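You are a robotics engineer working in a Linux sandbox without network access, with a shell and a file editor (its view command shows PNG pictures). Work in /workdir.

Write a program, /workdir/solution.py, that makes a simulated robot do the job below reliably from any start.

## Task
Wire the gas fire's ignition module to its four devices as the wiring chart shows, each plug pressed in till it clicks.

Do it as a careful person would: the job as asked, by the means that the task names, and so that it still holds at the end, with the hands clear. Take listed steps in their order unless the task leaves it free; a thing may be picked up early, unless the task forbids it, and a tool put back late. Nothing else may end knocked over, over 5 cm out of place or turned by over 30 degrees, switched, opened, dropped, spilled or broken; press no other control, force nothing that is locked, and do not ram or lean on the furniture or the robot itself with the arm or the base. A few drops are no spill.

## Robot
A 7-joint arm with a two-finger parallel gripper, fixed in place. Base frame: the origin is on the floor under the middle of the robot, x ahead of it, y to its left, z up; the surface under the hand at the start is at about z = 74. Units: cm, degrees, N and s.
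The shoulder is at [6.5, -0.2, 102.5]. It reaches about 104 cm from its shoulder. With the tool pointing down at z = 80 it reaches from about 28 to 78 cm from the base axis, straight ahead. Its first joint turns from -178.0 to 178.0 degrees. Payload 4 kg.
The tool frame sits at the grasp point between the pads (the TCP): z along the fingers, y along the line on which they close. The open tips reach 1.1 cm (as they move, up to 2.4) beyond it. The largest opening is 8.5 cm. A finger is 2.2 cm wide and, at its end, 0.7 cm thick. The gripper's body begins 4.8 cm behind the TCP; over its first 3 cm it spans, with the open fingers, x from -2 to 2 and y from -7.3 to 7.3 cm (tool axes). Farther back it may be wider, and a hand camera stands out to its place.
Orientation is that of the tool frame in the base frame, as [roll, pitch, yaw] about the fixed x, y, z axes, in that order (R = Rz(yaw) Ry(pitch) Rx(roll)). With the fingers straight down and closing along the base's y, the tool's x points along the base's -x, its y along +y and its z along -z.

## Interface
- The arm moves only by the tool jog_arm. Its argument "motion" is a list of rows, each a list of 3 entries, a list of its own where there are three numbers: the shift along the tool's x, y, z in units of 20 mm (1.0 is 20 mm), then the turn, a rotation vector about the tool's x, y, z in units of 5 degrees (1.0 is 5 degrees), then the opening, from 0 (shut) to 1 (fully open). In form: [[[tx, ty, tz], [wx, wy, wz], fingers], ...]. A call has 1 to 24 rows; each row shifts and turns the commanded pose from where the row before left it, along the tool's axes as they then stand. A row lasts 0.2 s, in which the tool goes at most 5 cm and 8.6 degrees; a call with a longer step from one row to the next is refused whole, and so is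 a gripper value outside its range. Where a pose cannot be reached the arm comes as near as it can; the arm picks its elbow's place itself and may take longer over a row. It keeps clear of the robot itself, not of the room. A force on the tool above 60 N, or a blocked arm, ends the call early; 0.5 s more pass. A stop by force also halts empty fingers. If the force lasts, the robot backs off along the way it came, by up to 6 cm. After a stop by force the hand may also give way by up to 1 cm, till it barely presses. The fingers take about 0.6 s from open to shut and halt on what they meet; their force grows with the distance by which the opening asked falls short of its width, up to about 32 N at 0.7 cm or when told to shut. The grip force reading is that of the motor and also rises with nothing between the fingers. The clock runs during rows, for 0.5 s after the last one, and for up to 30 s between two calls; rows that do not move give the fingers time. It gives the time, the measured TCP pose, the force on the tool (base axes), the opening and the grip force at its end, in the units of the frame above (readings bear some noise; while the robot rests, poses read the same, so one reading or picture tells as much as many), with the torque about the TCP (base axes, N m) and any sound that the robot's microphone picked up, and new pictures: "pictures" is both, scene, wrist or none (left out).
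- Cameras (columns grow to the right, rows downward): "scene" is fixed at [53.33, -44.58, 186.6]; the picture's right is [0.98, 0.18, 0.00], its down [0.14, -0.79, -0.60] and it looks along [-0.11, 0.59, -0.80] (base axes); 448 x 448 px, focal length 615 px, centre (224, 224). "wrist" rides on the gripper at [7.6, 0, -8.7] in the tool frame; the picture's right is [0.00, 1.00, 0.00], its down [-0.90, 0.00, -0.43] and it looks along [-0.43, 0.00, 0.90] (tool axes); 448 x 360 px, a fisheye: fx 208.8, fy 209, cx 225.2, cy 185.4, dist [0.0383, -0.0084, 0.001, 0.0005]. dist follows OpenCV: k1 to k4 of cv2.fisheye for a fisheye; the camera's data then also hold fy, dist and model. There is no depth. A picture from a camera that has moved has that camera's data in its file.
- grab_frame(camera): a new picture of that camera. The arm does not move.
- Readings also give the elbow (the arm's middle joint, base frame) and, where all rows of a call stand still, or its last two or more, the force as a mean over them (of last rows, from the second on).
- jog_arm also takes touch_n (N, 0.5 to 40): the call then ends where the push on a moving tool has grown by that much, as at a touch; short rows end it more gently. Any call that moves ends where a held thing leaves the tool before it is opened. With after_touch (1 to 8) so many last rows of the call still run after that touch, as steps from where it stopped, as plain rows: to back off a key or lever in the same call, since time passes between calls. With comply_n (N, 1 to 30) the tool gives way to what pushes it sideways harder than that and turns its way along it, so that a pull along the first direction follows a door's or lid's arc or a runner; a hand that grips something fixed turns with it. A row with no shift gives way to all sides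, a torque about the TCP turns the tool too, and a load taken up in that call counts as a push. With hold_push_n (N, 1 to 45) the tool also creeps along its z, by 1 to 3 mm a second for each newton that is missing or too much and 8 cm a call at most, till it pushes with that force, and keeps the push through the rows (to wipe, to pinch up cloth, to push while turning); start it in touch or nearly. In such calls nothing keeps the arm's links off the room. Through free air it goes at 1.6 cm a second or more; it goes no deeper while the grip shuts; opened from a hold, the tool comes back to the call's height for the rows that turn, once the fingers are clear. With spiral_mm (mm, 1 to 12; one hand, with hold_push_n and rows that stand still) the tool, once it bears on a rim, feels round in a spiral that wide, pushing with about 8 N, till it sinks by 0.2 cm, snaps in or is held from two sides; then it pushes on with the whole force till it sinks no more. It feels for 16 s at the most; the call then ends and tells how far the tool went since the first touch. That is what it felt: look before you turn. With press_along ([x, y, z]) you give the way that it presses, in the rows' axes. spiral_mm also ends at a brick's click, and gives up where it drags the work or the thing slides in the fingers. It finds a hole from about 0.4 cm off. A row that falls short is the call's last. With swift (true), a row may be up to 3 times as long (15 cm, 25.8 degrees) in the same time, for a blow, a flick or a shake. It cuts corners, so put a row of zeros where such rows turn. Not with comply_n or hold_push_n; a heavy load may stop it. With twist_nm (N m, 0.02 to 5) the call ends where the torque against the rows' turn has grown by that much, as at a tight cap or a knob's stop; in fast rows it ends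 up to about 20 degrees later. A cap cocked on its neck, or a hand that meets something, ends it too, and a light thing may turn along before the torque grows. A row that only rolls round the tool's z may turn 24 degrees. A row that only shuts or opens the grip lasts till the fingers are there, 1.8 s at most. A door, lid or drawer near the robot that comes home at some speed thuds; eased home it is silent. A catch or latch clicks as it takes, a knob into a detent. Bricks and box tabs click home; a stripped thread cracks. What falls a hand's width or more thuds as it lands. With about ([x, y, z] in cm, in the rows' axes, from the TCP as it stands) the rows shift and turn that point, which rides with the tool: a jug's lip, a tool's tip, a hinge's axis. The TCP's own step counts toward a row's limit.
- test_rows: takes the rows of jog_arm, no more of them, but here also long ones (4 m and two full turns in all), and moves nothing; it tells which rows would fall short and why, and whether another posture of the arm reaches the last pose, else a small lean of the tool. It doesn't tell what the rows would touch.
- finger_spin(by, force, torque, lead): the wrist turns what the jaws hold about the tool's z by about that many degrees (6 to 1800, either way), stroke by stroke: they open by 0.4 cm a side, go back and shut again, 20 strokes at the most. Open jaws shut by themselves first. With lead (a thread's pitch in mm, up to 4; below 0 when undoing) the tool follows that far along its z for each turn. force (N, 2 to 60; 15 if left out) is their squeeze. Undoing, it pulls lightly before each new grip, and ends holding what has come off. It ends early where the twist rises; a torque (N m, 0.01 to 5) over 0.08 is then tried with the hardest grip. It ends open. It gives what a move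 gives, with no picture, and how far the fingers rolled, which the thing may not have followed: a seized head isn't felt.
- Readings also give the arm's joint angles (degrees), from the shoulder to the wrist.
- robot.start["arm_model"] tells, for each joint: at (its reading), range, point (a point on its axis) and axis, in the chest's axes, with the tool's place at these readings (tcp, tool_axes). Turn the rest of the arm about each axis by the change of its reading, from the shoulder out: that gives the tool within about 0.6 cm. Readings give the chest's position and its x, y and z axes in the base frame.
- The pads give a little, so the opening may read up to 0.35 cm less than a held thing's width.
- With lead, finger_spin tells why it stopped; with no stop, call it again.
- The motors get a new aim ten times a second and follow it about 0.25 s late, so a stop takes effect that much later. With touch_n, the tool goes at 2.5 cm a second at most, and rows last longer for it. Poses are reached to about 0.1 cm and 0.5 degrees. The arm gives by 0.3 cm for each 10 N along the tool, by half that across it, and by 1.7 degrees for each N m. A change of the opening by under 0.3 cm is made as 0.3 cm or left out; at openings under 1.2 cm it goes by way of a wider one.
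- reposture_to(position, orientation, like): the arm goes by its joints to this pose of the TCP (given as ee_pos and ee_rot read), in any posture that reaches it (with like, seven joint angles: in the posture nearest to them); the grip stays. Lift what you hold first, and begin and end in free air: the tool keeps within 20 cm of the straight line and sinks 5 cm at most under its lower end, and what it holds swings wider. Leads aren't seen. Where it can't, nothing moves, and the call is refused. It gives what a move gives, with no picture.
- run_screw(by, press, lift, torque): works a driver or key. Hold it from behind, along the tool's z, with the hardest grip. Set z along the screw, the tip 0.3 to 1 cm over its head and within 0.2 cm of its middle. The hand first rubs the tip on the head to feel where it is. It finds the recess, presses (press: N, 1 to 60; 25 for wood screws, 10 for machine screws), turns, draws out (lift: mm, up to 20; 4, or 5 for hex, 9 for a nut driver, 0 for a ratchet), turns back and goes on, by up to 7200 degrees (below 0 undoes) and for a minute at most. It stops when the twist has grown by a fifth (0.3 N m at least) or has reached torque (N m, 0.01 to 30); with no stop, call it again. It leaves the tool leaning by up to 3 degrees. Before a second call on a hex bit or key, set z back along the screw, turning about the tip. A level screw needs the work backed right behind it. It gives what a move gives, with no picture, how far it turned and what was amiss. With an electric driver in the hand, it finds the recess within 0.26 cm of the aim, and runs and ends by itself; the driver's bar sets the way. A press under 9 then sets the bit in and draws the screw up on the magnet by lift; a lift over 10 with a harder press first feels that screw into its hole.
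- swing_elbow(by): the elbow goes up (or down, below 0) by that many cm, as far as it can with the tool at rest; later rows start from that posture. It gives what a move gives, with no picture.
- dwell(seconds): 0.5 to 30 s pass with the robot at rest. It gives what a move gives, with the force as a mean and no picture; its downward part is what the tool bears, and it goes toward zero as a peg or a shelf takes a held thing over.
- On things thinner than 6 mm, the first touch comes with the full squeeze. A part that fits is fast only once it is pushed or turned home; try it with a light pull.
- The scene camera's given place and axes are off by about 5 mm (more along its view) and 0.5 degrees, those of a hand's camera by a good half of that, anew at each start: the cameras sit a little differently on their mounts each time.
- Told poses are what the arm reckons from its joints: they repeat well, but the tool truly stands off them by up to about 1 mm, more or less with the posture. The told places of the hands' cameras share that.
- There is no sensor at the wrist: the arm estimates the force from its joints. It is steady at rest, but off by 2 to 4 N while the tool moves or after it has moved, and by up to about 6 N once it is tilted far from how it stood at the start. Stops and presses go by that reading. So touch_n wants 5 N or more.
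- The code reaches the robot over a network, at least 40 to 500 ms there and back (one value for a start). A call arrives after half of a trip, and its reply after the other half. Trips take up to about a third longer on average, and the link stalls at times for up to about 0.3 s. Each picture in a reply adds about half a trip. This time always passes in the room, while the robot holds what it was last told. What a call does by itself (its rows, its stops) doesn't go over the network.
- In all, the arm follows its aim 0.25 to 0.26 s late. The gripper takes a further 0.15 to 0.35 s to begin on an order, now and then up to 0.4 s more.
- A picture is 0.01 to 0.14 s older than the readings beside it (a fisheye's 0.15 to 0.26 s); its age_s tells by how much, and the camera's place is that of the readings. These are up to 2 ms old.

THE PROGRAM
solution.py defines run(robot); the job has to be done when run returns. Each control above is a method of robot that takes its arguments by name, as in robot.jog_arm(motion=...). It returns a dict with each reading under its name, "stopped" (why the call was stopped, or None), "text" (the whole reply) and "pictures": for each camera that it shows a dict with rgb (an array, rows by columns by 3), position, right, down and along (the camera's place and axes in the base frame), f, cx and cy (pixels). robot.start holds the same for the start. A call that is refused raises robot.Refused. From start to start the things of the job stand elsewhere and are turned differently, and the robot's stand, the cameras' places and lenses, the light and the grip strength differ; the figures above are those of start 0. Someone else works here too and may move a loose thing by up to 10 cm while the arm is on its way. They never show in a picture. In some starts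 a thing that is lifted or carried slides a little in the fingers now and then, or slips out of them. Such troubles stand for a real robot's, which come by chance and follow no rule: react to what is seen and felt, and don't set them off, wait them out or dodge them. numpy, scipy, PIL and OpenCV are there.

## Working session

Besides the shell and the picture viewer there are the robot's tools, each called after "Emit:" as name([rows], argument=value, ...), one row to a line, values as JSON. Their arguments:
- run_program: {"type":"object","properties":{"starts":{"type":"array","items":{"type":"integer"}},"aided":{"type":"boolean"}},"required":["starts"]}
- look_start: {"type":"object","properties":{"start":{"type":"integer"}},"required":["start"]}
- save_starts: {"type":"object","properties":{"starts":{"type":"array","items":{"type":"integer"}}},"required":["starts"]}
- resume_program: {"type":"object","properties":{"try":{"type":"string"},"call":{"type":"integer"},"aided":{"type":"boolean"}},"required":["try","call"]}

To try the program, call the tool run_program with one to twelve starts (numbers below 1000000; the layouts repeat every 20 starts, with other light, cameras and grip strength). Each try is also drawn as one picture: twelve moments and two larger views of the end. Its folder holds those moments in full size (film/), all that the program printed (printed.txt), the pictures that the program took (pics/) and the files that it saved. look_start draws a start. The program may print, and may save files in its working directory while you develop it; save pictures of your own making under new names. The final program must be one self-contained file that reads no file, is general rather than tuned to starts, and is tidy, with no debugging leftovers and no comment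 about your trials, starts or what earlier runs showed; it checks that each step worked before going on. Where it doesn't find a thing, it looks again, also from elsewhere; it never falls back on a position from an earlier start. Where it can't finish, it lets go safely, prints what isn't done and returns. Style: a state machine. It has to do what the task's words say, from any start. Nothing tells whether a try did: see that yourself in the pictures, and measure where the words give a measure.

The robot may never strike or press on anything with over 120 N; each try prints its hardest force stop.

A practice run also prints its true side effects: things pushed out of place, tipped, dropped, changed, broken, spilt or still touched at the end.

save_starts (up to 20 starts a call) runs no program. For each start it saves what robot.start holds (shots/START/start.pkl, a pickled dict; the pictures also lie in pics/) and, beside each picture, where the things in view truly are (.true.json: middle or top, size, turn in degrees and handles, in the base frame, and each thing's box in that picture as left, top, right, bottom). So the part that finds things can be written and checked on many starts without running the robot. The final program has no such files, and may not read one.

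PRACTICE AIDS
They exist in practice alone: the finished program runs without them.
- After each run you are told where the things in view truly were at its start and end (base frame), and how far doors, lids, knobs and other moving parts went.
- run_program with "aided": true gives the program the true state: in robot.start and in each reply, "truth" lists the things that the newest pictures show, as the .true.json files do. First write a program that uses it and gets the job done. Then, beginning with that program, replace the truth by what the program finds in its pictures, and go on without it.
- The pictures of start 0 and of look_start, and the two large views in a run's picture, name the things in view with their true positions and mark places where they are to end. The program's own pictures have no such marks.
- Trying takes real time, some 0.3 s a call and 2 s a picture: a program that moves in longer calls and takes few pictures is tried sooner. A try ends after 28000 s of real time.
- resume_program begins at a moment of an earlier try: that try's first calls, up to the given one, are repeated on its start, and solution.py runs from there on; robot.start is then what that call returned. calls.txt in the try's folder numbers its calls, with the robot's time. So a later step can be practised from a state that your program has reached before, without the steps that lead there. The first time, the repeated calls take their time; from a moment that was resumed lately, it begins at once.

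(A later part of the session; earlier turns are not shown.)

```bash
cd /workdir && cat src/b_vision.py
```

```text
# ---------------------------------------------------------------- pictures

class View:
    """A picture with its camera; mount corrects the camera's told place and axes."""

    def __init__(self, picture, mount=np.zeros(6)):
        told = np.array([picture["right"], picture["down"], picture["along"]], float)
        self.rgb = np.asarray(picture["rgb"])
        self.position = np.asarray(picture["position"], float) + mount[:3] @ told
        self.axes = Rotation.from_rotvec(mount[3:]).as_matrix() @ told
        self.focal = np.array([picture["f"], picture.get("fy", picture["f"])])
        self.middle = np.array([picture["cx"], picture["cy"]]) - 0.5
        self.dist = picture.get("dist")
        self._masks = None

    def _stretch(self, angle):
        return np.polyval([*self.dist[::-1], 1.0], angle * angle)

    def project(self, points):
        q = (points - self.position) @ self.axes.T
        if self.dist is None:
            return self.middle + self.focal * q[..., :2] / np.maximum(q[..., 2:], 1e-6)
        radius = np.hypot(q[..., 0], q[..., 1]) + 1e-9
        angle = np.arctan2(radius, q[..., 2])
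        scale = angle * self._stretch(angle) / radius
        return self.middle + self.focal * q[..., :2] * scale[..., None]

    def rays(self, pixels):
        xy = (pixels - self.middle) / self.focal
        if self.dist is None:
            return unit(np.dstack([xy[None], np.ones((1, len(xy)))])[0]) @ self.axes
        radius = np.linalg.norm(xy, axis=-1, keepdims=True) + 1e-9
        angle = radius
        for _ in range(6):
            angle = radius / self._stretch(angle)
        return np.concatenate([xy / radius * np.sin(angle), np.cos(angle)], -1) @ self.axes

    def sample(self, image, points, smooth=cv2.INTER_LINEAR):
        """The image's values at a two-dimensional array of points."""
        pixels = self.project(points).astype(np.float32)
        return cv2.remap(image, pixels[..., 0], pixels[..., 1], smooth)

    def shows(self, points):
        """Which points fall into the picture, clear of the open fingers."""
        pixels = self.project(points)
        x, y = pixels[..., 0], pixels[..., 1]
        rows, columns = self.rgb.shape[:2]
        inside = (x > 3) & (x < columns - 4) & (y > 3) & (y < rows - 4)
        if self.dist is None:
            return inside
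        across, down = np.abs(x - self.middle[0]), y - self.middle[1]
        clear = (down < 28) | ((across < 60) & (down < 116)) | ((across > 118) & (down < 70))
        return inside & clear & (np.hypot(across, down) < 212)

    def mask(self, colour):
        """How much of each pixel has a lead's colour, from 0 to 1."""
        if self._masks is None:
            image = self.rgb.astype(np.float32)
            top, spread = image.max(2), np.ptp(image, axis=2)
            pale = (top > 60) & (top < 245) & (spread < 0.3 * top)
            if pale.sum() > 500:
                tint = np.median(image[pale] / top[pale, None], axis=0)
                image = image * (tint.max() / tint)
            r, g, b = image.transpose(2, 0, 1)
            top = image.max(2) + 8
            warmth = (g - b) / (np.abs(r - b) + 4)

            def ramp(value, low, high):
                return np.clip((value - low) / (high - low), 0, 1).astype(np.float32)

            self._masks = {
                "red": ramp((r - np.maximum(g, b)) / top, 0.1, 0.48) * ramp(warmth, 0.27, 0.17),
                "yellow": ramp((np.minimum(r, g) - b) / top, 0.1, 0.46) * ramp(warmth, 0.52, 0.62)
                * ramp(warmth, 1.2, 1.05),
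                "blue": ramp((b - r) / top, 0.16, 0.55) * ramp((b - g) / top, 0.04, 0.12),
                "green": ramp((g - r) / top, 0.1, 0.42) * ramp((g - b) / top, 0.02, 0.08)}
        return self._masks[colour]

    def cover(self, colour, points, radius):
        """The share of that colour within a radius (cm) of each point."""
        sums = cv2.integral(self.mask(colour))
        pixels = self.project(points) + 0.5
        half = np.maximum(radius * self.focal[0] / np.linalg.norm(points - self.position, axis=-1), 0.6)
        x0, x1, y0, y1 = (np.clip(np.rint(pixels[..., k] + sign * half), 0, sums.shape[1 - k] - 1)
                          .astype(int) for k in (0, 1) for sign in (-1, 1))
        total = sums[y1, x1] - sums[y0, x1] - sums[y1, x0] + sums[y0, x0]
        return total / np.maximum((x1 - x0) * (y1 - y0), 1)


def agreed_cover(views, colour, points, radius):
    """The cover that the views of each point agree on, and their number; a few may be blocked."""
    shown = np.array([view.shows(points) for view in views])
    covers = np.sort(np.where(shown, [view.cover(colour, points, radius) for view in views], 1.0), axis=0)
    count = shown.sum(0)
    return np.take_along_axis(covers, np.maximum(count - 1, 0)[None] // 3, 0)[0] * (count > 0), count


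def open_views(views, colour, place):
    """The views in which nothing hides a plug at that place."""
    return [view for view in views if view.shows(place) and view.cover(colour, place, 0.55) > 0.5]


def grid(*ranges):
    return np.stack(np.meshgrid(*ranges, indexing="ij"), -1)


# ---------------------------------------------------------------- the board

class Board:
    """The board's frame and the fixed things round it."""

    def __init__(self, x, y, table, azimuth):
        self.origin = np.array([x, y, table])
        self.azimuth = azimuth
        self.axes = np.array([level(azimuth), level(azimuth + 90.0), UP])

    def world(self, local):
        return self.origin + np.asarray(local, float) @ self.axes

    def local(self, points):
        return (points - self.origin) @ self.axes.T

    def socket(self, index):
        return self.world([0.0, SOCKET_V[index], SOCKET_H])

    def sockets(self):
        return np.array([self.socket(k) for k in range(len(SOCKET_V))])

    def distance(self, points, filled=()):
        """From points to the board's parts, the plugs in it, the chart and the table's ends."""
        plugs = [[[-0.9, SOCKET_V[k] - 0.9, 0], [0.9, SOCKET_V[k] + 0.9, SOCKET_H + 4.3]] for k in filled]
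        q = self.local(points)
        least = np.minimum(CHART_U + CHART_LEAN * q[..., 2] - q[..., 0], 60.0 - np.abs(q[..., 1]))
        for low, high in [*BOARD_PARTS, *np.array(plugs)]:
            outside = np.maximum(low - q, q - high)
            gap = np.linalg.norm(np.maximum(outside, 0), axis=-1) + np.minimum(outside.max(-1), 0)
            least = np.minimum(least, gap)
        return least

    def hand_clearance(self, pose, filled, balls=HAND):
        centres = hand_centres(pose, balls)
        gap = np.minimum(self.distance(centres, filled), centres[..., 2] - self.origin[2] + 0.5)
        return (gap - balls[:, 3]).min(-1)


def hand_centres(pose, balls=HAND):
    return np.asarray(pose.p)[..., None, :] + balls[:, :3] @ np.swapaxes(pose.axes, -1, -2)


def ring_response(grey, step):
    """High where a dark dot has white all round it; step is the size of a pixel."""
    grey = cv2.GaussianBlur(grey, (0, 0), 0.1 / step)
    around = [cv2.warpAffine(grey, np.float32([[1, 0, x], [0, 1, y]]), grey.shape[::-1])
              for x, y, _ in level(np.arange(0.0, 360.0, 45.0)) * 0.6 / step]
    return np.clip(np.min(around, axis=0) - grey, 0, 50)


def find_board(view):
    """The board whose row of sockets best explains the rings in a picture, or None."""
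    step, corner = 0.15, np.array([-30.0, -80.0])
    points = grid(np.arange(corner[0], 90, step), np.arange(corner[1], 80, step), [TABLE_Z + SOCKET_H])[:, :, 0]
    response = ring_response(view.sample(view.rgb, points, cv2.INTER_CUBIC).min(2).astype(np.float32), step)
    blurred = cv2.GaussianBlur(response, (0, 0), 1.5)
    cells = np.argwhere((blurred == cv2.dilate(blurred, np.ones((9, 9)))) & (response > 12))
    cells = cells[np.argsort(-blurred[tuple(cells.T)])[:200]]
    dots, strength = corner + cells * step, response[tuple(cells.T)]
    spans = np.linalg.norm(dots[:, None] - dots, axis=-1)
    best, board = 0.0, None
    for half in SOCKET_V[:3]:
        for i, j in np.argwhere(np.triu(np.abs(spans - 2 * half) < 0.3 + 0.04 * half)):
            middle, left = (dots[i] + dots[j]) / 2, (dots[i] - dots[j]) / (2 * half)
            misses = np.linalg.norm((middle + np.outer(SOCKET_V, left))[:, None] - dots, axis=-1)
            hit = misses.min(1) < 0.55
            score = strength[misses.argmin(1)][hit].sum()
            if hit.sum() >= 6 and score > best:
                away = np.array([left[1], -left[0]])
                best, board = score, Board(*middle, TABLE_Z, heading(away * np.sign(away @ middle)))
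    return board


def find_ring(view, guess, reach):
    """The pixel of the socket's middle within reach of a guess, or None."""
    step = 0.04
    offsets = np.arange(-int((reach + 1) / step), int((reach + 1) / step) + 1) * step
    points = guess + grid(offsets, offsets, [0.0])[:, :, 0]
    if not view.shows(points[::10, ::10]).all() or unit(guess - view.position)[2] > -0.6:
        return None
    grey = view.sample(view.rgb, points, cv2.INTER_CUBIC).mean(2).astype(np.float32)
    radius = np.linalg.norm(grid(np.arange(-21, 22), np.arange(-21, 22)), axis=-1) * step
    core = np.clip((0.36 - radius) / step + 0.5, 0, 1)
    ring = np.clip((0.16 - np.abs(radius - 0.64)) / step + 0.5, 0, 1)
    match = cv2.filter2D(grey, -1, (ring / ring.sum() - core / core.sum()).astype(np.float32))
    likely = (ring_response(grey, step) > 18) & (np.linalg.norm(points - guess, axis=-1) < reach)
    i, j = np.unravel_index(np.argmax(match * likely), match.shape)
    if not likely[i, j] or match[i, j] < match[i - 1:i + 2, j - 1:j + 2].max():
        return None
    fine = [(after - before) / (2 * (2 * match[i, j] - after - before) + 1e-9)
            for before, after in ((match[i - 1, j], match[i + 1, j]), (match[i, j - 1], match[i, j + 1]))]
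    return view.project(points[i, j] + step * np.array([*fine, 0.0]))


def calibrate(pictures, board):
    """Fits the board and the hand camera's mount to the sockets in several pictures."""
    x = np.array([*board.origin, board.azimuth, *np.zeros(6)])
    for reach in (1.2, 0.5):
        seen = [(n, k, find_ring(View(picture, x[4:]), socket, reach))
                for n, picture in enumerate(pictures) for k, socket in enumerate(Board(*x[:4]).sockets())]
        seen = [entry for entry in seen if entry[2] is not None]
        if len(seen) < 14 or len({n for n, _, _ in seen}) < 3:
            return None

        def errors(x):
            sockets, sway = Board(*x[:4]).sockets(), x[10:].reshape(-1, 3)
            pixels = [View(picture, x[4:10]).project(sockets + shift) for picture, shift in zip(pictures, sway)]
            return np.concatenate([*((pixels[n][k] - pixel) / 0.2 for n, k, pixel in seen),
                                   (x[2:3] - TABLE_Z) / 0.02, x[4:7] / 0.3, x[7:10] / 0.006, x[10:] / 0.04])

        fit = least_squares(errors, np.r_[x, np.zeros(3 * len(pictures))], loss="soft_l1", x_scale="jac")
        x = fit.x[:10]
    if np.median(np.abs(fit.fun[:2 * len(seen)])) > 2:
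        return None
    return Board(*x[:4]), x[4:]


# ---------------------------------------------------------------- the plugs

class Plug(namedtuple("Plug", "colour centre axes match")):
    """A plug's body. The columns of axes: towards the pin, to the side, to the top."""

    @property
    def direction(self):
        return self.axes[:, 0]

    @property
    def dip(self):
        return np.degrees(np.arcsin(np.clip(-self.direction[2], -1, 1)))

    def along(self, distance):
        return self.centre + np.multiply.outer(distance, self.direction)

    def reversed(self):
        return self._replace(axes=self.axes * [-1, -1, 1])


def plug_axes(azimuth, dip, roll=0.0):
    return Rotation.from_euler("ZYX", [azimuth, dip, roll], degrees=True).as_matrix()


class Patch:
    """The pixels of one view round a plug, to compare with the outline of its model."""
    CORNERS = grid([-1, 1], [-1, 1], [-1, 1]).reshape(-1, 3) * (BODY_HALF - 0.08)

    def __init__(self, view, plug, margin):
        self.eye = view.position
        self.range = np.linalg.norm(plug.centre - self.eye)
        sight = (plug.centre - self.eye) / self.range
        side = unit(np.cross(sight, view.axes[1]))
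        self.basis = np.array([side, np.cross(sight, side), sight])
        self.pixel = self.range / view.focal[0]
        span = np.arange(-int(5 / self.pixel), int(5 / self.pixel) + 1)
        pixels = np.rint(view.project(plug.centre)).astype(int) + grid(span, span).reshape(-1, 2)
        pixels = pixels[((pixels >= 0) & (pixels < view.rgb.shape[1::-1])).all(1)]
        self.xy = self.flat(self.eye + view.rays(pixels))
        near = self.gaps(plug.centre, plug.axes)[0] < margin
        self.xy = self.xy[near]
        self.seen = view.mask(plug.colour)[pixels[near, 1], pixels[near, 0]]
        others = sum(view.mask(colour) for colour in COLOURS if colour != plug.colour)
        self.weight = 1 - np.minimum(others[pixels[near, 1], pixels[near, 0]], 1) * (self.seen < 0.5)

    def flat(self, points):
        q = (points - self.eye) @ self.basis.T
        return q[..., :2] * self.range / q[..., 2:]

    def rod(self, start, end, radii):
        a, b = self.flat(np.array([start, end]))
        share = np.clip((self.xy - a) @ (b - a) / ((b - a) @ (b - a) + 1e-9), 0, 1)
        return np.linalg.norm(self.xy - a - np.outer(share, b - a), axis=1) - np.interp(share, (0, 1), radii)

    def gaps(self, centre, axes):
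        """Each pixel's distance from the coloured outline, and from that of the body alone."""
        corners = self.flat(centre + self.CORNERS @ axes.T)
        hull = corners[cv2.convexHull(corners.astype(np.float32), returnPoints=False)[:, 0]]
        edges = np.roll(hull, -1, axis=0) - hull
        normals = unit(edges[:, ::-1] * [1, -1])
        body = (self.xy @ normals.T - (hull * normals).sum(1)).max(1) - 0.08
        root, tip, back, end = (centre + s * axes[:, 0] for s in
                                (BODY_HALF[0] + 0.15, PIN_TIP - 0.25, -BODY_HALF[0], SLEEVE_END - 0.3))
        whole = np.minimum(body, self.rod(back, end, (0.44, 0.22)))
        if (self.eye - root) @ axes[:, 0] > 0:
            whole = np.maximum(whole, -self.rod(root, tip, (0.2, 0.2)))
        return whole, body

    def errors(self, centre, axes):
        drawn = 0.5 - 0.5 * np.tanh(self.gaps(centre, axes)[0] / (0.9 * self.pixel))
        return (drawn - self.seen) * self.weight

    def match(self, centre, axes):
        """1 where the body is coloured and its surroundings are not, 0 where they look alike."""
        whole, body = self.gaps(centre, axes)
        inner = (body < -0.5 * self.pixel) * self.weight
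        outer = (whole > 0.7 * self.pixel) & (body < 0.3 + self.pixel)
        return inner @ self.seen / max(inner.sum(), 1) - outer @ self.seen / max(outer.sum(), 1)


def fit_plug(views, guess, shift=(1.0, 1.0, 1.0), turn=(25.0, 20.0, 30.0), margin=0.9):
    """Moves a guess onto the pictures; shift and turn say how far it may be off, in its own axes."""
    patches = [Patch(view, guess, margin) for view in views]
    leeway = np.r_[shift, np.radians(turn)]

    def placed(x):
        x = x * leeway
        return guess.centre + guess.axes @ x[:3], guess.axes @ Rotation.from_rotvec(x[3:]).as_matrix()

    def errors(x):
        return np.concatenate([*(patch.errors(*placed(x)) for patch in patches), 0.6 * x])

    fit = least_squares(errors, np.full(6, 0.01), max_nfev=30, ftol=1e-4, method="lm")
    centre, axes = placed(fit.x)
    return Plug(guess.colour, centre, axes, min(patch.match(centre, axes) for patch in patches))


def plug_at(views, colour, place):
    """The plug of that colour near a place, however it lies."""
    turns = grid(np.arange(0.0, 360.0, 10.0), np.arange(-20.0, 91.0, 10.0)).reshape(-1, 2)
    directions = level(turns[:, 0]) * np.cos(np.radians(turns[:, 1:])) - UP * np.sin(np.radians(turns[:, 1:]))
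    stations = np.array([-3.2, -2.2, -1.1, 0.0, 1.1, 2.3])
    guesses = []
    for slide in (-0.6, 0.0, 0.6):
        points = place + (stations + slide)[:, None, None] * directions
        thin = np.mean([view.cover(colour, points, 0.2) for view in views], axis=0)
        thick = np.mean([view.cover(colour, points, 0.6) for view in views], axis=0)
        scores = np.array([0.7, 0.7, 0, 0, 0, -1.2]) @ thin + np.array([0, -0.5, 1, 1, 1, 0]) @ thick
        guesses += [(score, place + slide * direction, turn, direction)
                    for score, direction, turn in zip(scores, directions, turns)]
    guesses.sort(key=lambda guess: -guess[0])
    other = next(guess for guess in guesses if guess[3] @ guesses[0][3] < 0.5)
    fits = [fit_plug(views, Plug(colour, centre, plug_axes(*turn, roll), 0.0))
            for _, centre, turn, _ in (guesses[0], other) for roll in (0.0, 40.0)]
    patches = [Patch(view, fits[0], 2.5) for view in views]
    return min(fits, key=lambda plug: sum((patch.errors(plug.centre, plug.axes) ** 2).sum() for patch in patches))


def find_plugs(views, board, colour, filled):
    """The loose plugs of one colour that at least two views show."""
    local = grid(np.arange(-12, 40, 0.6), np.arange(-54, 54, 0.6), np.arange(0.65, 8, 0.6)).reshape(-1, 3)
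    points = board.world(local)
    first = np.max([view.cover(colour, points, 0.55) * view.shows(points) for view in views], axis=0)
    points = points[first > 0.6]
    score, count = agreed_cover(views, colour, points, 0.55)
    score[(count < 2) | (board.distance(points, filled) < 0.2) & (board.local(points)[:, 0] < 10)] = 0
    plugs = []
    for _ in range(5):
        if not score.size or score.max() < 0.6:
            break
        near = np.linalg.norm(points - points[score.argmax()], axis=1) < 2.2
        weight = np.where(near, np.maximum(score - 0.55, 0), 0) ** 2
        place = weight @ points / weight.sum()
        score[near] = 0
        if len(open_views(views, colour, place)) < 2:
            continue
        plug = plug_at(open_views(views, colour, place), colour, place)
        known = [other.centre for other in plugs] + [board.socket(k) + FACE_FRONT * UP for k in filled]
        if plug.match > 0.55 and all(np.linalg.norm(plug.centre - centre) > 1.2 for centre in known):
            plugs.append(plug)
    return sorted(plugs, key=lambda plug: -plug.match)[:2]


def top_face(view, plug):
    """Where a held plug's top face begins and ends, and how far its nose is off to the side.

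    All three are measured from the given plug's middle. None if no plug is seen there."""
    step = 0.04
    along, across = np.arange(-4.0, 6.0, step), np.arange(-1.2, 1.21, step)
    points = plug.centre + grid(along, across, [BODY_HALF[2]])[:, :, 0] @ plug.axes.T
    coloured = view.sample(view.mask(plug.colour), points)
    filled = coloured[:, np.abs(across) < 0.45].mean(1)
    span = int(0.3 / step)
    drop = np.convolve(filled, np.r_[-np.ones(span), np.ones(span)] / span, "same")
    body = np.convolve(filled, np.r_[np.zeros(5 * span), np.ones(5 * span)] / (5 * span), "same")
    edges = np.where((along > -0.5) & (along < 5.5) & (body > 0.35), drop, 0)
    if edges.max() < 0.25:
        return None
    front = peak(edges, 0.7)
    nose = coloured[int(front - 0.6 / step):int(front - 0.15 / step)].mean(0)
    window = np.convolve(nose, np.ones(int(2 * BODY_HALF[1] / step)), "same")
    nose = nose * (np.abs(across - across[window.argmax()]) < BODY_HALF[1] + 0.2)
    shade = np.log(view.sample(view.rgb.astype(np.float32), points)[:, np.abs(across) < 0.4].mean(1) + 8)
    change = np.linalg.norm(np.gradient(shade, axis=0), axis=1)[::-1]
    front = along[0] + step * (front - 0.5)
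    rear = along[-1] - step * peak(change * (np.abs(front - along[::-1] - 2.75) < 0.65), 0.55)
    return np.array([front, rear, nose @ across / nose.sum()])


def lead_at_pin(view, plug):
    """Whether a lead shows round a held plug's pin, where the plug would come down on it."""
    zone = grid(np.arange(1.0, 2.7, 0.08), np.arange(-1.1, 1.11, 0.08), [BODY_HALF[2]])[:, :, 0]
    coloured = sum(view.sample(view.mask(colour), plug.centre + zone @ plug.axes.T) for colour in COLOURS)
    beside = (zone[..., 0] > FACE_FRONT + 0.25) | (np.abs(zone[..., 1]) > BODY_HALF[1] + 0.27)
    return np.mean(coloured[beside] > 0.5) > 0.025


def peak(values, share):
    """The middle of the first hump that reaches that share of the highest one."""
    first = np.argmax(values >= share * values.max())
    last = first + np.argmax(values[first:] < share * values.max())
    return np.average(np.arange(first, last), weights=values[first:last] - 0.99 * share * values.max())


def trace_lead(views, board, colour, start, direction, end=None):
    """Follows a lead from a plug's sleeve, a centimetre at a step, keeping the likeliest courses.

    end is the sleeve of its other plug, if that is known. Returns the course and how well it is seen."""
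    images = [np.minimum(cv2.GaussianBlur(cv2.dilate(view.mask(colour), np.ones((2, 2))), (0, 0), 1.0) / 0.5, 1)
              for view in views]
    bends = np.array([(0.0, 0.0)] + [(bend, side) for bend, count in ((8, 6), (17, 10), (30, 12))
                                     for side in np.arange(count) * 360.0 / count])
    fan = level(bends[:, 1]) * np.sin(np.radians(bends[:, :1])) + UP * np.cos(np.radians(bends[:, :1]))
    courses, directions, scores = start[None, None], direction[None], np.zeros(1)
    for left in range(LEAD_LENGTH - 1, -1, -1):
        first = unit(np.cross(directions, [0.36, 0.48, 0.8]) + 1e-6)
        turned = fan @ np.stack([first, np.cross(directions, first), directions], 1)
        points = courses[:, -1:] + turned
        seen = np.sort([view.sample(image, points) * view.shows(points) for view, image in zip(views, images)], axis=0)
        missed = sum(view.shows(points) for view in views) - seen.sum(0)
        gain = (seen[-2] + 0.5 * seen[:-2].sum(0)) / 1.5 - 0.2 * missed - 0.3 * (bends[:, 0] / 30) ** 2
        local = board.local(points)
        gain -= 2.0 * np.maximum(0.05 - local[..., 2], 0) * (local[..., 0] > TABLE_EDGE_U)
        if end is not None:
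            gain -= np.maximum(np.linalg.norm(points - end, axis=-1) - left - 1.0, 0)
        total = (scores[:, None] + gain).ravel()
        order = np.argsort(-total)
        cells = np.rint(np.concatenate([points / 0.35, turned / 0.45], -1)).reshape(-1, 6)[order]
        keep = order[np.sort(np.unique(cells @ 311.0 ** np.arange(6), return_index=True)[1])[:500]]
        courses = np.concatenate([courses[keep // len(bends)], points.reshape(-1, 1, 3)[keep]], 1)
        directions, scores = turned.reshape(-1, 3)[keep], total[keep]
    return courses[0], scores[0] / LEAD_LENGTH


def unbroken(views, colour, course, k):
    """How well a lead shows all along its course near a point; little where another lies over it."""
    along = unit(np.gradient(course, axis=0)[k])
    points = course[k] + grid(np.arange(-1.2, 1.21, 0.1), np.arange(-0.6, 0.61, 0.1)) @ [along, np.cross(UP, along)]
    return np.mean([view.sample(view.mask(colour), points).max(1).min()
                    for view in views if view.shows(course[k])] or [0.0])
```

```bash
cd /workdir && cat src/c_arm.py && cat src/d_plan.py
```

```text
# ---------------------------------------------------------------- the arm

class Arm:
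    """Moves the tool through poses and keeps the latest readings."""

    def __init__(self, robot):
        self.robot = robot
        model = robot.start["arm_model"]
        self.shoulder = np.array([*model["point"][0][:2], model["point"][1][2]]) + robot.start["chest position"]
        self.opening = FULL_OPENING
        self.heard = ""
        self._read(robot.start, afresh=True)

    def _read(self, reply, afresh=False):
        """Takes in a reply. The hand's azimuth counts whole turns: afresh from the last joint, else from before."""
        self.reply = reply
        self.position = np.array(reply["ee_pos"], float)
        self.axes = Rotation.from_euler("xyz", reply["ee_rot"], degrees=True).as_matrix()
        self.width = reply["gripper_width"]
        self.force = np.array(reply.get("mean force", reply["contact_force"]), float)
        self.joints = np.array(reply["joint angles"], float)
        self.heard += " ".join(line for line in reply["text"].splitlines() if line.startswith("heard"))
        if afresh:
            self.aim, self.azimuth = (self.position, self.axes), self.bearing(self.position) + self.joints[6]
        self.azimuth += wrap(heading(self.axes[:, 1]) + 90.0 - self.azimuth)

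    def bearing(self, place):
        return heading(place - self.shoulder)

    def unwound(self, azimuth, place):
        """That azimuth, give or take whole turns, with the last joint nearest to its middle."""
        middle = self.bearing(place)
        return middle + wrap(azimuth - middle)

    @property
    def pose(self):
        fingers = self.axes[:, 2]
        return Pose(self.position, self.azimuth, np.degrees(np.arctan2(fingers @ level(self.azimuth), -fingers[2])))

    def slack(self, pose):
        """Degrees that the elbow and the wrist have left before their ends, the elbow near its top."""
        fingers = pose.axes[..., 2]
        wrist = pose.p - HAND_LENGTH * fingers - self.shoulder
        span = np.linalg.norm(wrist, axis=-1, keepdims=True)
        bend = np.degrees(np.arccos(np.clip(
            (span[..., 0] ** 2 - UPPER_ARM ** 2 - FOREARM ** 2) / (2 * UPPER_ARM * FOREARM), -1, 1)))
        line = wrist / span
        up = unit(UP - line * line[..., 2:])
        ahead = (UPPER_ARM ** 2 - FOREARM ** 2 + span ** 2) / (2 * span)
        out = np.sqrt(np.maximum(UPPER_ARM ** 2 - ahead ** 2, 0))
        forearms = [unit(wrist - ahead * line - out * (up * np.cos(a) + np.cross(line, up) * np.sin(a)))
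                    for a in (-0.5, 0.0, 0.5)]
        flex = np.degrees(np.arccos(np.clip(np.max([(f * fingers).sum(-1) for f in forearms], axis=0), -1, 1)))
        return np.minimum(np.minimum(145.0 - bend, bend - 12.0), 117.0 - flex)

    def _rows(self, poses, start, step, turn):
        (p, axes), last, rows = start, self.pose._replace(p=start[0]), []
        for pose in poses:
            swing = np.hypot(pose.azimuth - last.azimuth, pose.tilt - last.tilt)
            count = max(1, int(np.ceil(max(np.linalg.norm(pose.p - last.p) / step, swing / turn))))
            for k in range(1, count + 1):
                via = last.towards(pose, k / count)
                spin = np.degrees(Rotation.from_matrix(axes.T @ via.axes).as_rotvec())
                rows.append([(axes.T @ (via.p - p) / 2).tolist(), (spin / 5).tolist(),
                             self.opening / FULL_OPENING])
                p, axes = via.p, via.axes
            last = pose
        return rows, (p, axes)

    def move(self, *poses, step=3.5, rest=0, picture="none", pressing=False, **options):
        """Goes through the poses and tells why it stopped early, if it did.

        It starts from where the tool is or, when pressing, from where it was last told to be."""
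        rows, self.aim = self._rows(poses, self.aim if pressing else (self.position, self.axes), step, 7.0)
        rows += [[[0, 0, 0], [0, 0, 0], self.opening / FULL_OPENING]] * (rest if picture == "none" else max(rest, 2))
        size = int(np.ceil(len(rows) / np.ceil(len(rows) / 24)))
        for k in range(0, len(rows), size):
            self._read(self.robot.jog_arm(motion=rows[k:k + size], **options,
                                          pictures=picture if k + size >= len(rows) else "none"))
            if self.reply["stopped"]:
                self.aim = self.position, self.axes
                return self.reply["stopped"]
        return None

    def miss(self, pose):
        turn = np.degrees(Rotation.from_matrix(self.axes.T @ pose.axes).magnitude())
        return max(np.linalg.norm(self.position - pose.p), turn / 8)

    def go(self, *poses, within=0.6, **options):
        """Like move, but the last pose has to be reached."""
        for attempt in range(3):
            stopped = self.move(*(poses if attempt == 0 else poses[-1:]), **options)
            if stopped:
                raise Setback(stopped)
            if self.miss(poses[-1]) < within:
                return
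        if self.miss(poses[-1]) > 0.6:
            raise Setback("a pose is out of reach")

    def settle(self, pose, within):
        if self.miss(pose) > within:
            self.go(pose, within=within)

    def grip(self, opening, picture="none"):
        self.opening = float(np.clip(opening, 0, FULL_OPENING))
        return self.move(rest=3, pressing=True, picture=picture)

    def can_reach(self, *poses):
        rows, _ = self._rows(poses, (self.position, self.axes), 60.0, 60.0)
        return len(rows) <= 24 and "row" not in str(self.robot.test_rows(motion=rows).get("would fall short", ""))

    def tool_at(self, joints):
        """The TCP's place and orientation at these joint angles."""
        model = self.robot.start["arm_model"]
        p, axes = np.array(model["tcp"]), Rotation.from_matrix(np.transpose(model["tool_axes"]))
        for change, point, axis in list(zip(joints - model["at"], model["point"], model["axis"]))[::-1]:
            spin = Rotation.from_rotvec(np.radians(change) * np.array(axis))
            p, axes = point + spin.apply(p - point), spin * axes
        return (p + self.robot.start["chest position"]).tolist(), axes.as_euler("xyz", degrees=True).tolist()

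    def straighten(self):
        """Brings the elbow back to its top and unfolds the wrist; the tool has to point down, in free air.

        From a posture that is far off it goes in stages, for which the tool swings up and out."""
        if abs(self.joints[2]) < 35 and abs(self.joints[4]) < 60 and self.joints[5] > 0:
            return
        bearing, start = self.bearing(self.position), self.joints
        usual = np.array([bearing, 15.0, 0.0, 100.0, 0.0, 65.0, wrap(self.pose.azimuth - bearing)])
        end = (self.reply["ee_pos"], self.reply["ee_rot"]), usual
        stages = [(self.tool_at(joints), joints) for joints in np.linspace(start, usual, 5)[1:-1]]
        stages = [stage for stage in stages if stage[0][0][2] > self.position[2] - 3.0]
        for way in ([end], [*stages, end]):
            try:
                for (position, orientation), joints in way:
                    reply = self.robot.reposture_to(position=position, orientation=orientation, like=joints.tolist())
                    self._read(reply, afresh=True)
                return
            except self.robot.Refused:
                continue

# ---------------------------------------------------------------- planning

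Pick = namedtuple("Pick", "pose opening cost")
Seat = namedtuple("Seat", "place azimuth straight cost")
# flip: the hand takes the plug the other way round. aside: it only puts the plug down again.
Route = namedtuple("Route", "socket plug start flip aside seats cost")
Fetch = namedtuple("Fetch", "socket pick way cost")


class Grip(namedtuple("Grip", "centre angle")):
    """A plug in the jaws: its middle in the tool frame, and its angle from the fingers."""

    @property
    def axes(self):
        return plug_axes(0.0, self.angle - 90.0, 180.0)

    @property
    def tip(self):
        return self.centre + PIN_TIP * self.axes[:, 0]

    @property
    def reserve(self):
        """How far the plug's front stands out beyond the pads."""
        return (self.centre - [PAD_HALF, 0, PAD_TIP]) @ self.axes[:, 0] + BODY_HALF[0]

    def plug(self, colour, arm):
        return Plug(colour, arm.position + arm.axes @ self.centre, arm.axes @ self.axes, 0.0)

    def lying(self, place, azimuth):
        return Pose.placing(self.centre, place, azimuth, 90.0 - self.angle)

    def standing(self, place, azimuth):
        return Pose.placing(self.tip, place, azimuth, -self.angle)


def lowest_corner(tilt):
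    return np.array([-PAD_HALF * np.sign(tilt), 0.0, PAD_TIP])


def pad_pose(place, azimuth, tilt, lift=0.2):
    """The pads round a plug that lies flat at a place, their lowest corner lift over its underside.

    As the hand leans back, that corner stays where it is."""
    height = lift - BODY_HALF[2] + PAD_HALF * abs(np.sin(np.radians(tilt)))
    ahead = PAD_HALF * np.cos(np.radians(max(tilt, 0.0))) - 0.7
    return Pose.placing([0, 0, PAD_TIP], place + height * UP + ahead * level(azimuth), azimuth, tilt)


USUAL_GRIP = Grip(-pad_pose(np.zeros(3), 0.0, GRIP_TILT).p @ tool_axes(0.0, GRIP_TILT), 90.0 - GRIP_TILT)


class Scene:
    """What lies about, as one round of pictures shows it."""

    def __init__(self, views, board, filled, leans):
        self.views, self.board, self.leans = views, board, leans
        self.filled = {socket: colour for socket, colour in filled.items() if self.stands_in(socket, colour)}
        loose = [colour for colour in COLOURS if list(self.filled.values()).count(colour) < 2]
        self.plugs = [plug for colour in loose for plug in find_plugs(views, board, colour, self.filled)]
        self.wired = {colour: self.trace(colour) for colour in COLOURS if colour in self.filled.values()}
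        self._loops = {}
        for colour in COLOURS:
            points = np.vstack([[board.origin + 99 * UP], *(v for k, v in self.wired.items() if k != colour)])
            self._loops[colour] = cKDTree(points[points[:, 2] > board.origin[2] + 1.2])

    def stands_in(self, socket, colour):
        """Whether a plug of that colour stands in the socket."""
        points = self.board.socket(socket) + np.outer([0.7, 1.5, 2.3], UP)
        covers = [view.cover(colour, points, 0.35).mean() for view in self.views if view.shows(points).all()]
        return len(covers) < 2 or sorted(covers)[-2] > 0.25

    def trace(self, colour):
        """The course of a lead, from a plugged-in end if it has one; None if no end is seen."""
        ends = [(self.board.socket(k) + 4.0 * UP, UP) for k in self.filled if self.filled[k] == colour]
        ends += [(plug.along(SLEEVE_END), -plug.direction) for plug in self.plugs if plug.colour == colour]
        if len(ends) < 2:
            return trace_lead(self.views, self.board, colour, *ends[0])[0] if ends else None
        forth, forth_score = trace_lead(self.views, self.board, colour, *ends[0], ends[1][0])
        back, back_score = trace_lead(self.views, self.board, colour, *ends[1], ends[0][0])
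        return forth if forth_score > back_score else back[::-1]

    def untwisted(self, socket):
        """The lean at a socket that leaves its lead without twist: the mirror image of the other end's."""
        mate = next(sum(row) - socket for row in CHART_ROWS if socket in row)
        if mate in self.filled:
            return 2 * self.board.azimuth - self.leans[mate]
        return self.board.azimuth + 120.0 * np.sign(SOCKET_V[socket] - SOCKET_V[mate])

    def cable(self, points, colours=COLOURS):
        """How surely a lead passes through each point."""
        return np.max([agreed_cover(self.views, colour, points, 0.2)[0] for colour in colours], axis=0)

    def loop_gaps(self, pose, colour):
        """From each ball of the hand to the plugged-in leads of the other colours."""
        gaps = self._loops[colour].query(hand_centres(pose, LOADED_HAND), distance_upper_bound=10.0)[0]
        return np.minimum(gaps, 10.0) - LOADED_HAND[:, 3]

    def sweep(self, arm, way, colour, count=12):
        """The least room and slack along a way, and how far the hand would drag another lead."""
        room = slack = np.inf
        caught = dragged = 0.0
        before = hand_centres(way[0], LOADED_HAND)
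        for pose in (a.towards(b, (k + 1) / count) for a, b in zip(way, way[1:]) for k in range(count)):
            centres = hand_centres(pose, LOADED_HAND)
            room = np.minimum(room, self.board.hand_clearance(pose, self.filled, LOADED_HAND))
            slack = np.minimum(slack, arm.slack(pose))
            caught = np.maximum(caught, np.clip((0.5 - self.loop_gaps(pose, colour)) / 1.5, 0, 1) ** 2)
            dragged = dragged + caught * np.linalg.norm(centres - before, axis=-1)
            before = centres
        return room, slack, dragged.max(-1)

    def others(self, plug):
        return [other for other in self.plugs if np.linalg.norm(other.centre - plug.centre) > 0.8]

    def plug_gap(self, points, apart_from):
        """From points to the nearest other loose plug."""
        spines = [plug.along(np.linspace(-1.8, 1.8, 5)) for plug in self.others(apart_from)]
        if not spines:
            return np.full(points.shape[:-1], 99.0)
        return np.linalg.norm(points[..., None, :] - np.concatenate(spines), axis=-1).min(-1) - 0.75

    def other_end(self, plug):
        """Where a plug's lead comes from, and whether it is plugged in there."""
        for socket, colour in self.filled.items():
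            if colour == plug.colour:
                return self.board.socket(socket), True
        return next((other.centre for other in self.others(plug) if other.colour == plug.colour),
                    plug.along(-15.0)), False


def shunned(places, earlier, radius):
    """A cost for places near those at which earlier attempts failed."""
    return sum(2.5 * np.exp(-(np.linalg.norm(places - place, axis=-1) / radius) ** 2) for place in earlier)


def plan_picks(scene, arm, plug):
    """Ways to take a plug from above, the best first."""
    board, picks = scene.board, []
    table = board.origin[2]
    azimuth = arm.unwound(heading(plug.direction), plug.centre)
    spin = Rotation.from_rotvec(np.radians(plug.dip) * level(azimuth + 90.0))
    for tilt in (0.0, -12.0, 12.0, -25.0, 25.0, -40.0):
        if not -26 < tilt + plug.dip < GRIP_TILT + 3:
            continue
        for opening, slide, lift in grid([3.0, 2.3], [0.0, -0.5, -1.0], [0.22, 0.55]).reshape(-1, 3):
            flat = pad_pose(np.zeros(3), azimuth, tilt + plug.dip, lift)
            pose = Pose(plug.along(slide) + spin.apply(flat.p), azimuth, tilt)
            pose = pose.shifted(max(table + 0.2 - pose.point(lowest_corner(tilt))[2], 0) * UP)
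            across = np.linspace(0.85, opening / 2 + 0.75, 5)
            tips = pose.p + grid(np.linspace(-PAD_HALF, PAD_HALF, 5), np.r_[across, -across],
                                 [PAD_TIP]).reshape(-1, 3) @ pose.axes.T
            room = min(board.hand_clearance(pose, scene.filled), board.distance(tips, scene.filled).min() + 0.5)
            slack = min(arm.slack(pose), arm.slack(pose.shifted(4 * UP)))
            if room < 0.5 or slack < 2:
                continue
            under = tips * [1, 1, 0] + (table + 0.2) * UP
            cables = np.mean((scene.cable(under) > 0.5) & (tips[:, 2] < table + 0.5))
            loops = np.maximum(-scene.loop_gaps(pose.shifted(np.outer([0, 3, 6], UP)), plug.colour).min(1), 0).mean()
            oddness = abs(tilt) / 25 + max(-tilt - plug.dip, 0) / 20 + abs(slide) + 3 * (lift - 0.22) + 3.0 - opening
            cost = (oddness + 15 * cables + loops + 12 * max(0.2 - scene.plug_gap(tips, plug).min(), 0)
                    + 3 * max(1.5 - room, 0) + 0.3 * max(15 - slack, 0))
            picks.append(Pick(pose, opening, cost))
    return sorted(picks, key=lambda pick: pick.cost)


def plan_leans(scene, arm, socket, colour, grip, straight):
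    """Azimuths in which the hand could press a plug into a socket, and what each costs.

    straight is the azimuth, whole turns counted, at which the lead would leave without a bend."""
    place = scene.board.socket(socket)
    azimuth = arm.bearing(place) + np.arange(-165.0, 166.0, 7.5)
    pose = grip.standing(place - UP, azimuth)
    slack = np.minimum(arm.slack(pose), arm.slack(pose.shifted(8 * UP)))
    room = scene.board.hand_clearance(pose, scene.filled)
    crowd = np.maximum(1.0 - scene.loop_gaps(pose, colour), 0).sum(1)
    cost = 0.25 * np.maximum(15 - slack, 0) + 2 * np.maximum(1.5 - room, 0) + 0.3 * crowd
    cost += (wrap(azimuth - scene.untwisted(socket)) / 70) ** 2
    cost[(slack < 3) | (room < 0.3)] = np.inf
    bend = np.abs(azimuth - np.asarray(straight)[..., None])
    return azimuth, cost + (bend / 90) ** 2 + (np.maximum(bend - 55, 0) / 35) ** 2


def towed(end, towards, length):
    """Where the loose end of a lead comes to lie when its other end is drawn to a place."""
    span = (end - towards) * [1, 1, 0]
    distance = np.linalg.norm(span, axis=-1, keepdims=True) + 1e-6
    return end - span * np.maximum(1 - length / distance, 0)


def plan_seats(scene, arm, plug, start, flip, socket, earlier):
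    """Clear spots of the table, and headings, at which the hand can lean back; the best first.

    start is the pose in which the plug is taken, with the hand turned by flip from its heading.
    The plug must neither be turned nor be led round its other end so that the lead winds."""
    board = scene.board
    source, tethered = scene.other_end(plug)
    options = grid(np.arange(10.0, 28.1, 1.5), np.arange(-36.0, 36.1, 2.0), np.arange(0.0, 360.0, 15.0)).reshape(-1, 3)
    place = board.world(np.c_[options[:, :2], np.full(len(options), BODY_HALF[2])])
    azimuth = arm.unwound(board.azimuth + options[:, 2], place)
    tilts = np.linspace(0.0 if flip else start.tilt + plug.dip, GRIP_TILT, 3)
    slack = np.min([arm.slack(pad_pose(place + lift * UP, azimuth, tilt)) for tilt in tilts for lift in (0, 6)], axis=0)
    moved, onward = (np.linalg.norm(place - other, axis=1) for other in (plug.centre, board.socket(socket)))
    wound = azimuth - arm.bearing(place)
    keep = (slack > 6) & (np.maximum(np.abs(wound), np.abs(wound + flip)) < 155) & ((moved < 12) | (onward < 27))
    if tethered:
        keep &= np.linalg.norm(place - 5.0 * level(azimuth) - source, axis=1) < TETHER - 2
    place, azimuth, slack, moved, onward = (values[keep] for values in (place, azimuth, slack, moved, onward))
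    poses = [pad_pose(place, azimuth + flip, tilts[0]), *(pad_pose(place, azimuth, tilt) for tilt in tilts[1:])]
    room = np.min([board.hand_clearance(pose, scene.filled) for pose in poses], axis=0)
    loops = np.min([scene.loop_gaps(pose, plug.colour).min(1) for pose in poses], axis=0)
    foot = grid(np.arange(-3.6, 3.7, 0.6), np.arange(-1.8, 1.9, 0.6)).reshape(-1, 2)
    foot = (place[:, None] + foot[:, :1] * level(azimuth)[:, None]
            + foot[:, 1:] * level(azimuth + 90.0)[:, None] - 0.45 * UP)
    own = (scene.cable(foot, [plug.colour]) > 0.35) & (np.linalg.norm(foot - plug.along(-1.5), axis=-1) > 6.0)
    clutter = (scene.cable(foot, [c for c in COLOURS if c != plug.colour]) > 0.35).sum(1) + 0.5 * own.sum(1)
    bend = wrap(start.azimuth - flip - heading(plug.centre - source))
    swing = wrap(heading(place - source) - heading(plug.centre - source))
    straight = start.azimuth - flip - bend + swing
    stranded = 0.0
    if not tethered:
        source = towed(source, place, LEAD_LENGTH + 2)
        stranded = np.maximum(5.5 - board.distance(towed(source, board.socket(socket), LEAD_LENGTH - 3)), 0)
    later_swing = wrap(heading(board.socket(socket) - source) - heading(place - source))
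    at_socket = straight + later_swing
    leans, lean_cost = plan_leans(scene, arm, socket, plug.colour, USUAL_GRIP, at_socket)
    cost = (2.0 * np.minimum(clutter, 5) + 4 * np.maximum(1.5 - scene.plug_gap(foot, plug).min(1), 0)
            + 0.04 * moved + 0.08 * np.maximum(onward - 19, 0) + shunned(place, earlier, 4.0)
            + ((azimuth - straight - 0.7 * bend) / 50) ** 2 + (swing / 110) ** 2
            + (np.maximum(np.abs(swing + later_swing) - (100 if tethered else 70), 0) / 35) ** 2
            + 0.3 * np.maximum(9 - np.linalg.norm(place - source, axis=1), 0)
            + 0.15 * np.maximum(20 - slack, 0) + np.maximum(2.0 - room, 0) + 1.5 * np.maximum(2.0 - loops, 0)
            + 0.2 * np.maximum(14 - board.local(place)[:, 0], 0) + 0.8 * stranded
            + (lean_cost + np.abs(leans - azimuth[:, None]) / 200).min(1))
    cost[room < 0.8] = np.inf
    return [Seat(place[k], azimuth[k] + flip, at_socket[k], cost[k])
            for k in np.argsort(cost)[:40] if np.isfinite(cost[k])]


def plan_routes(scene, arm, socket, colour, earlier):
    """Ways from the table to a socket, for each plug of its colour and each winding of the wrist.

    Where the wrist cannot turn as the lead needs it, the plug is first turned with the hand reversed."""
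    for plug, flip in ((plug, flip) for plug in scene.plugs if plug.colour == colour for flip in (0, -180, 180)):
        picks = plan_picks(scene, arm, plug.reversed() if flip else plug)
        for turns in (-360.0, 0.0, 360.0) if picks else ():
            start = picks[0].pose._replace(azimuth=picks[0].pose.azimuth + turns)
            wound = start.azimuth - arm.bearing(start.p)
            if abs(wound) > 168 or (flip and abs(wound - flip) < 140):
                continue
            seats = plan_seats(scene, arm, plug, start, flip, socket, earlier)
            if seats:
                far = np.linalg.norm(plug.centre - scene.board.socket(socket))
                cost = (picks[0].cost + seats[0].cost + max(abs(wound) - 150, 0) / 8 + 0.03 * far
                        + 2.0 * bool(flip) + shunned(start.point(CAMERA), earlier, 2.0))
                yield Route(socket, plug, start, flip, bool(flip), seats, cost)


def plan_clearings(scene, arm, socket, colour):
    """Ways to swing aside a loose plug whose lead lies over the half-wired lead of that colour."""
    board, under = scene.board, scene.wired[colour]
    for plug in (plug for plug in scene.plugs if plug.colour not in scene.wired):
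        course = scene.trace(plug.colour)
        course = min(course, course[::-1], key=lambda points: np.linalg.norm(points[0] - plug.centre))
        course = np.vstack([plug.along(np.arange(2.0, -2.0, -1.0)), course])
        gaps = np.linalg.norm(course[:18, None, :2] - under[:, :2], axis=-1)
        k, j = np.unravel_index(gaps.argmin(), gaps.shape)
        lead = unbroken(scene.views, plug.colour, course, k) - unbroken(scene.views, colour, under, j)
        if gaps[k, j] > 0.75 or lead < 0.15:
            continue
        flip = 180 * (plug.direction @ level(arm.bearing(plug.centre)) < 0)
        for pick in plan_picks(scene, arm, plug.reversed() if flip else plug)[:1]:
            shifts = grid(np.arange(-9.0, 9.1, 1.5), np.arange(-9.0, 9.1, 1.5), [0.0]).reshape(-1, 3)
            moved = course[:k + 6] + shifts[:, None] * np.linspace(1.0, 0.5, k + 6)[:, None]
            place = (plug.centre + shifts) * [1, 1, 0] + (board.origin[2] + BODY_HALF[2]) * UP
            swing = wrap(heading(place - course[k + 12]) - heading(plug.centre - course[k + 12]))
            poses = pad_pose(place, pick.pose.azimuth + swing, 0.0)
            staying = np.vstack([under, course[k + 18:]])
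            gap = np.linalg.norm(moved[:, :, None, :2] - staying[:, :2], axis=-1).min((1, 2))
            gap = np.minimum(gap, scene.plug_gap(moved[:, :5], plug).min(1) + 1.0)
            cost = (np.linalg.norm(shifts, axis=1) / 6 + np.abs(swing) / 60 + np.maximum(4.0 - gap, 0)
                    + 0.3 * np.maximum(15 - board.local(place)[:, 0], 0))
            fits = (gap > 1.5) & (board.hand_clearance(poses, scene.filled) > 0.8) & (arm.slack(poses) > 6)
            seats = [Seat(place[n], poses.azimuth[n], None, cost[n]) for n in np.argsort(cost) if fits[n]]
            if seats:
                yield Route(socket, plug, pick.pose, flip, True, seats[:40], pick.cost + seats[0].cost)


def plan_crossing(scene, arm, start, end, colour, least=3.0):
    """The two poses between which the hand crosses from start to end, over parts and leads."""
    heights = np.maximum(end.p[2] + np.array([0.0, 3.0, 6.5, 10.0, 14.0]) + least, start.p[2] + 1.0)
    way = [pose.shifted(np.outer(heights - pose.p[2], UP)) for pose in (start, end)]
    room, slack, dragged = scene.sweep(arm, way, colour, 24)
    cost = 0.08 * heights + 0.3 * dragged + 3 * np.maximum(1.5 - room, 0) + 0.3 * np.maximum(5 - slack, 0)
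    return [pose._replace(p=pose.p[cost.argmin()]) for pose in way]


def plan_carries(scene, arm, route, grip, straight, earlier):
    """Ways on which the hand stands a plug up and brings it over its socket, the best first."""
    board, colour, now = scene.board, route.plug.colour, arm.pose
    place = board.socket(route.socket)
    leans, lean_cost = plan_leans(scene, arm, route.socket, colour, grip, straight)
    lean_cost += np.abs(leans - now.azimuth) / 200
    entries = np.array([out * level(board.azimuth + side) + height * UP
                        for out, sides in ((0, (0,)), (7, (-70, -35, 0, 35, 70)), (13, (-35, 0, 35)))
                        for side in sides for height in (2.5, 5.5, 9.0, 12.5)])
    index, entry, lift = grid(np.argsort(lean_cost)[:10], np.arange(len(entries)), [4, 9, 14]).reshape(-1, 3).T
    lean, entry = leans[index], place + entries[entry]
    raised = (0.8 * now.point(grip.tip) + 0.2 * entry) * [1, 1, 0] + np.outer(board.origin[2] + lift, UP)
    way = [Pose.placing(grip.tip, tip, azimuth, np.full(len(lean), tilt)) for tip, azimuth, tilt in (
        (raised, 0.8 * now.azimuth + 0.2 * lean, 30.0), (entry, lean, -grip.angle),
        (place + 1.5 * UP, lean, -grip.angle))]
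    lifted = now.shifted(3 * UP)
    room, slack, dragged = scene.sweep(arm, [lifted, *way], colour)
    length = sum(np.linalg.norm(b.p - a.p, axis=-1) for a, b in zip([lifted, *way], way))
    cost = (lean_cost[index] + 0.3 * dragged + 0.03 * length + 1.5 * np.maximum(1.5 - room, 0)
            + 0.3 * np.maximum(8 - slack, 0) + shunned(way[1].point(CAMERA), earlier, 4.0))
    source, tethered = scene.other_end(route.plug)
    for pose in (way[0], way[0].towards(way[1], 0.5), way[1]) if tethered else ():
        sleeve = pose.point(grip.centre + SLEEVE_END * grip.axes[:, 0])
        cost += np.maximum(lead_needed(source, sleeve, -pose.axes @ grip.axes[:, 0]) - LEAD_LENGTH + 5, 0) ** 2 / 2
    cost[(room < 0.3) | (slack < 2)] = np.inf
    return [[lifted, *(Pose(*(field[k] for field in pose)) for pose in way)]
            for k in np.argsort(cost)[:120] if np.isfinite(cost[k])]


def lead_needed(socket, place, leaving):
    """The length of lead from the plug in a socket to a place which it leaves in some direction."""
    chord = place - socket - 4.0 * UP
    bends = np.arccos(np.clip([unit(chord)[..., 2], -(unit(chord) * leaving).sum(-1)], -1, 1))
    return np.linalg.norm(chord, axis=-1) + 2.5 * (bends - np.sin(bends)).sum(0)


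def plan_landing(scene, arm, colour, root, pose, sense, back):
    """The way on which a lead, held back cm from its loose plug, is laid out on the table, and its cost.

    root is where the lead comes from; sense tells whether the hand, now at pose, faces the plug."""
    board, tail = scene.board, min(back + 2.5, 15.0)
    lift = min(back + 9.0, 19.0)
    span = np.sqrt(max((LEAD_LENGTH - back - 4) ** 2 - (lift - 7.5) ** 2, 100))
    sides = np.arange(-50.0, 51.0, 10.0)
    azimuth = board.azimuth + sides

    def out(distance, height):
        return root * [1, 1, 0] + distance * level(azimuth) + (board.origin[2] + height) * UP

    facing = arm.unwound(azimuth + 90.0 * (1 - sense), out(15.0, 0.0))
    over, down = (Pose(place, facing, 0.0 * sides) for place in (
        out(min(span, 20 - 0.35 * tail), lift), out(min(span, max(20 - 0.8 * tail, 13)), 2.5 + 0.3 * tail)))
    strip = np.stack([out(distance, 0.2) for distance in np.arange(15.0, 24.0, 0.5)], 1)
    cost = (np.abs(sides) / 40 + np.abs(facing - pose.azimuth) / 90
            + (scene.cable(strip, [c for c in COLOURS if c != colour]) > 0.35).sum(1)
            + 3 * np.maximum(1.5 - board.hand_clearance(down, scene.filled, LOADED_HAND), 0)
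            + np.maximum(1.0 - scene.loop_gaps(down, colour).min(1), 0)
            + 0.3 * np.maximum(25 - arm.slack(down._replace(p=out(22.0, 6.0))), 0)
            + 0.3 * np.maximum(8 - arm.slack(over), 0))
    over, down = (Pose(*(field[cost.argmin()] for field in poses)) for poses in (over, down))
    return [*plan_crossing(scene, arm, pose, over, colour, 0.0), down], cost.min()


def plan_fetches(scene, arm, socket, colour, earlier):
    """Ways to take a lead by its cable and lay its loose plug out on the clear table."""
    board = scene.board
    tethered = colour in scene.wired
    course = scene.wired[colour] if tethered else scene.trace(colour)
    if course is None:
        return
    for back in range(2, 18) if tethered else range(2, LEAD_LENGTH - 1, 2):
        here, onward = course[-1 - back], unit(course[-back] - course[-2 - back])
        root = course[0] if tethered else board.world([0, np.clip(board.local(here)[1], -15, 15), 0])
        for sense in (1, -1) if scene.cable(here[None], [colour])[0] > 0.1 else ():
            dip = -sense * np.degrees(np.arcsin(onward[2]))
            hold = Plug(colour, here, plug_axes(heading(sense * onward), dip), 1.0)
            for pick in plan_picks(scene, arm, hold)[:1]:
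                way, cost = plan_landing(scene, arm, colour, root, pick.pose, sense, back if tethered else 4)
                yield Fetch(socket, pick, way, pick.cost + cost + 0.4 * back * tethered
                            + shunned(pick.pose.p, earlier, 2.0))
```

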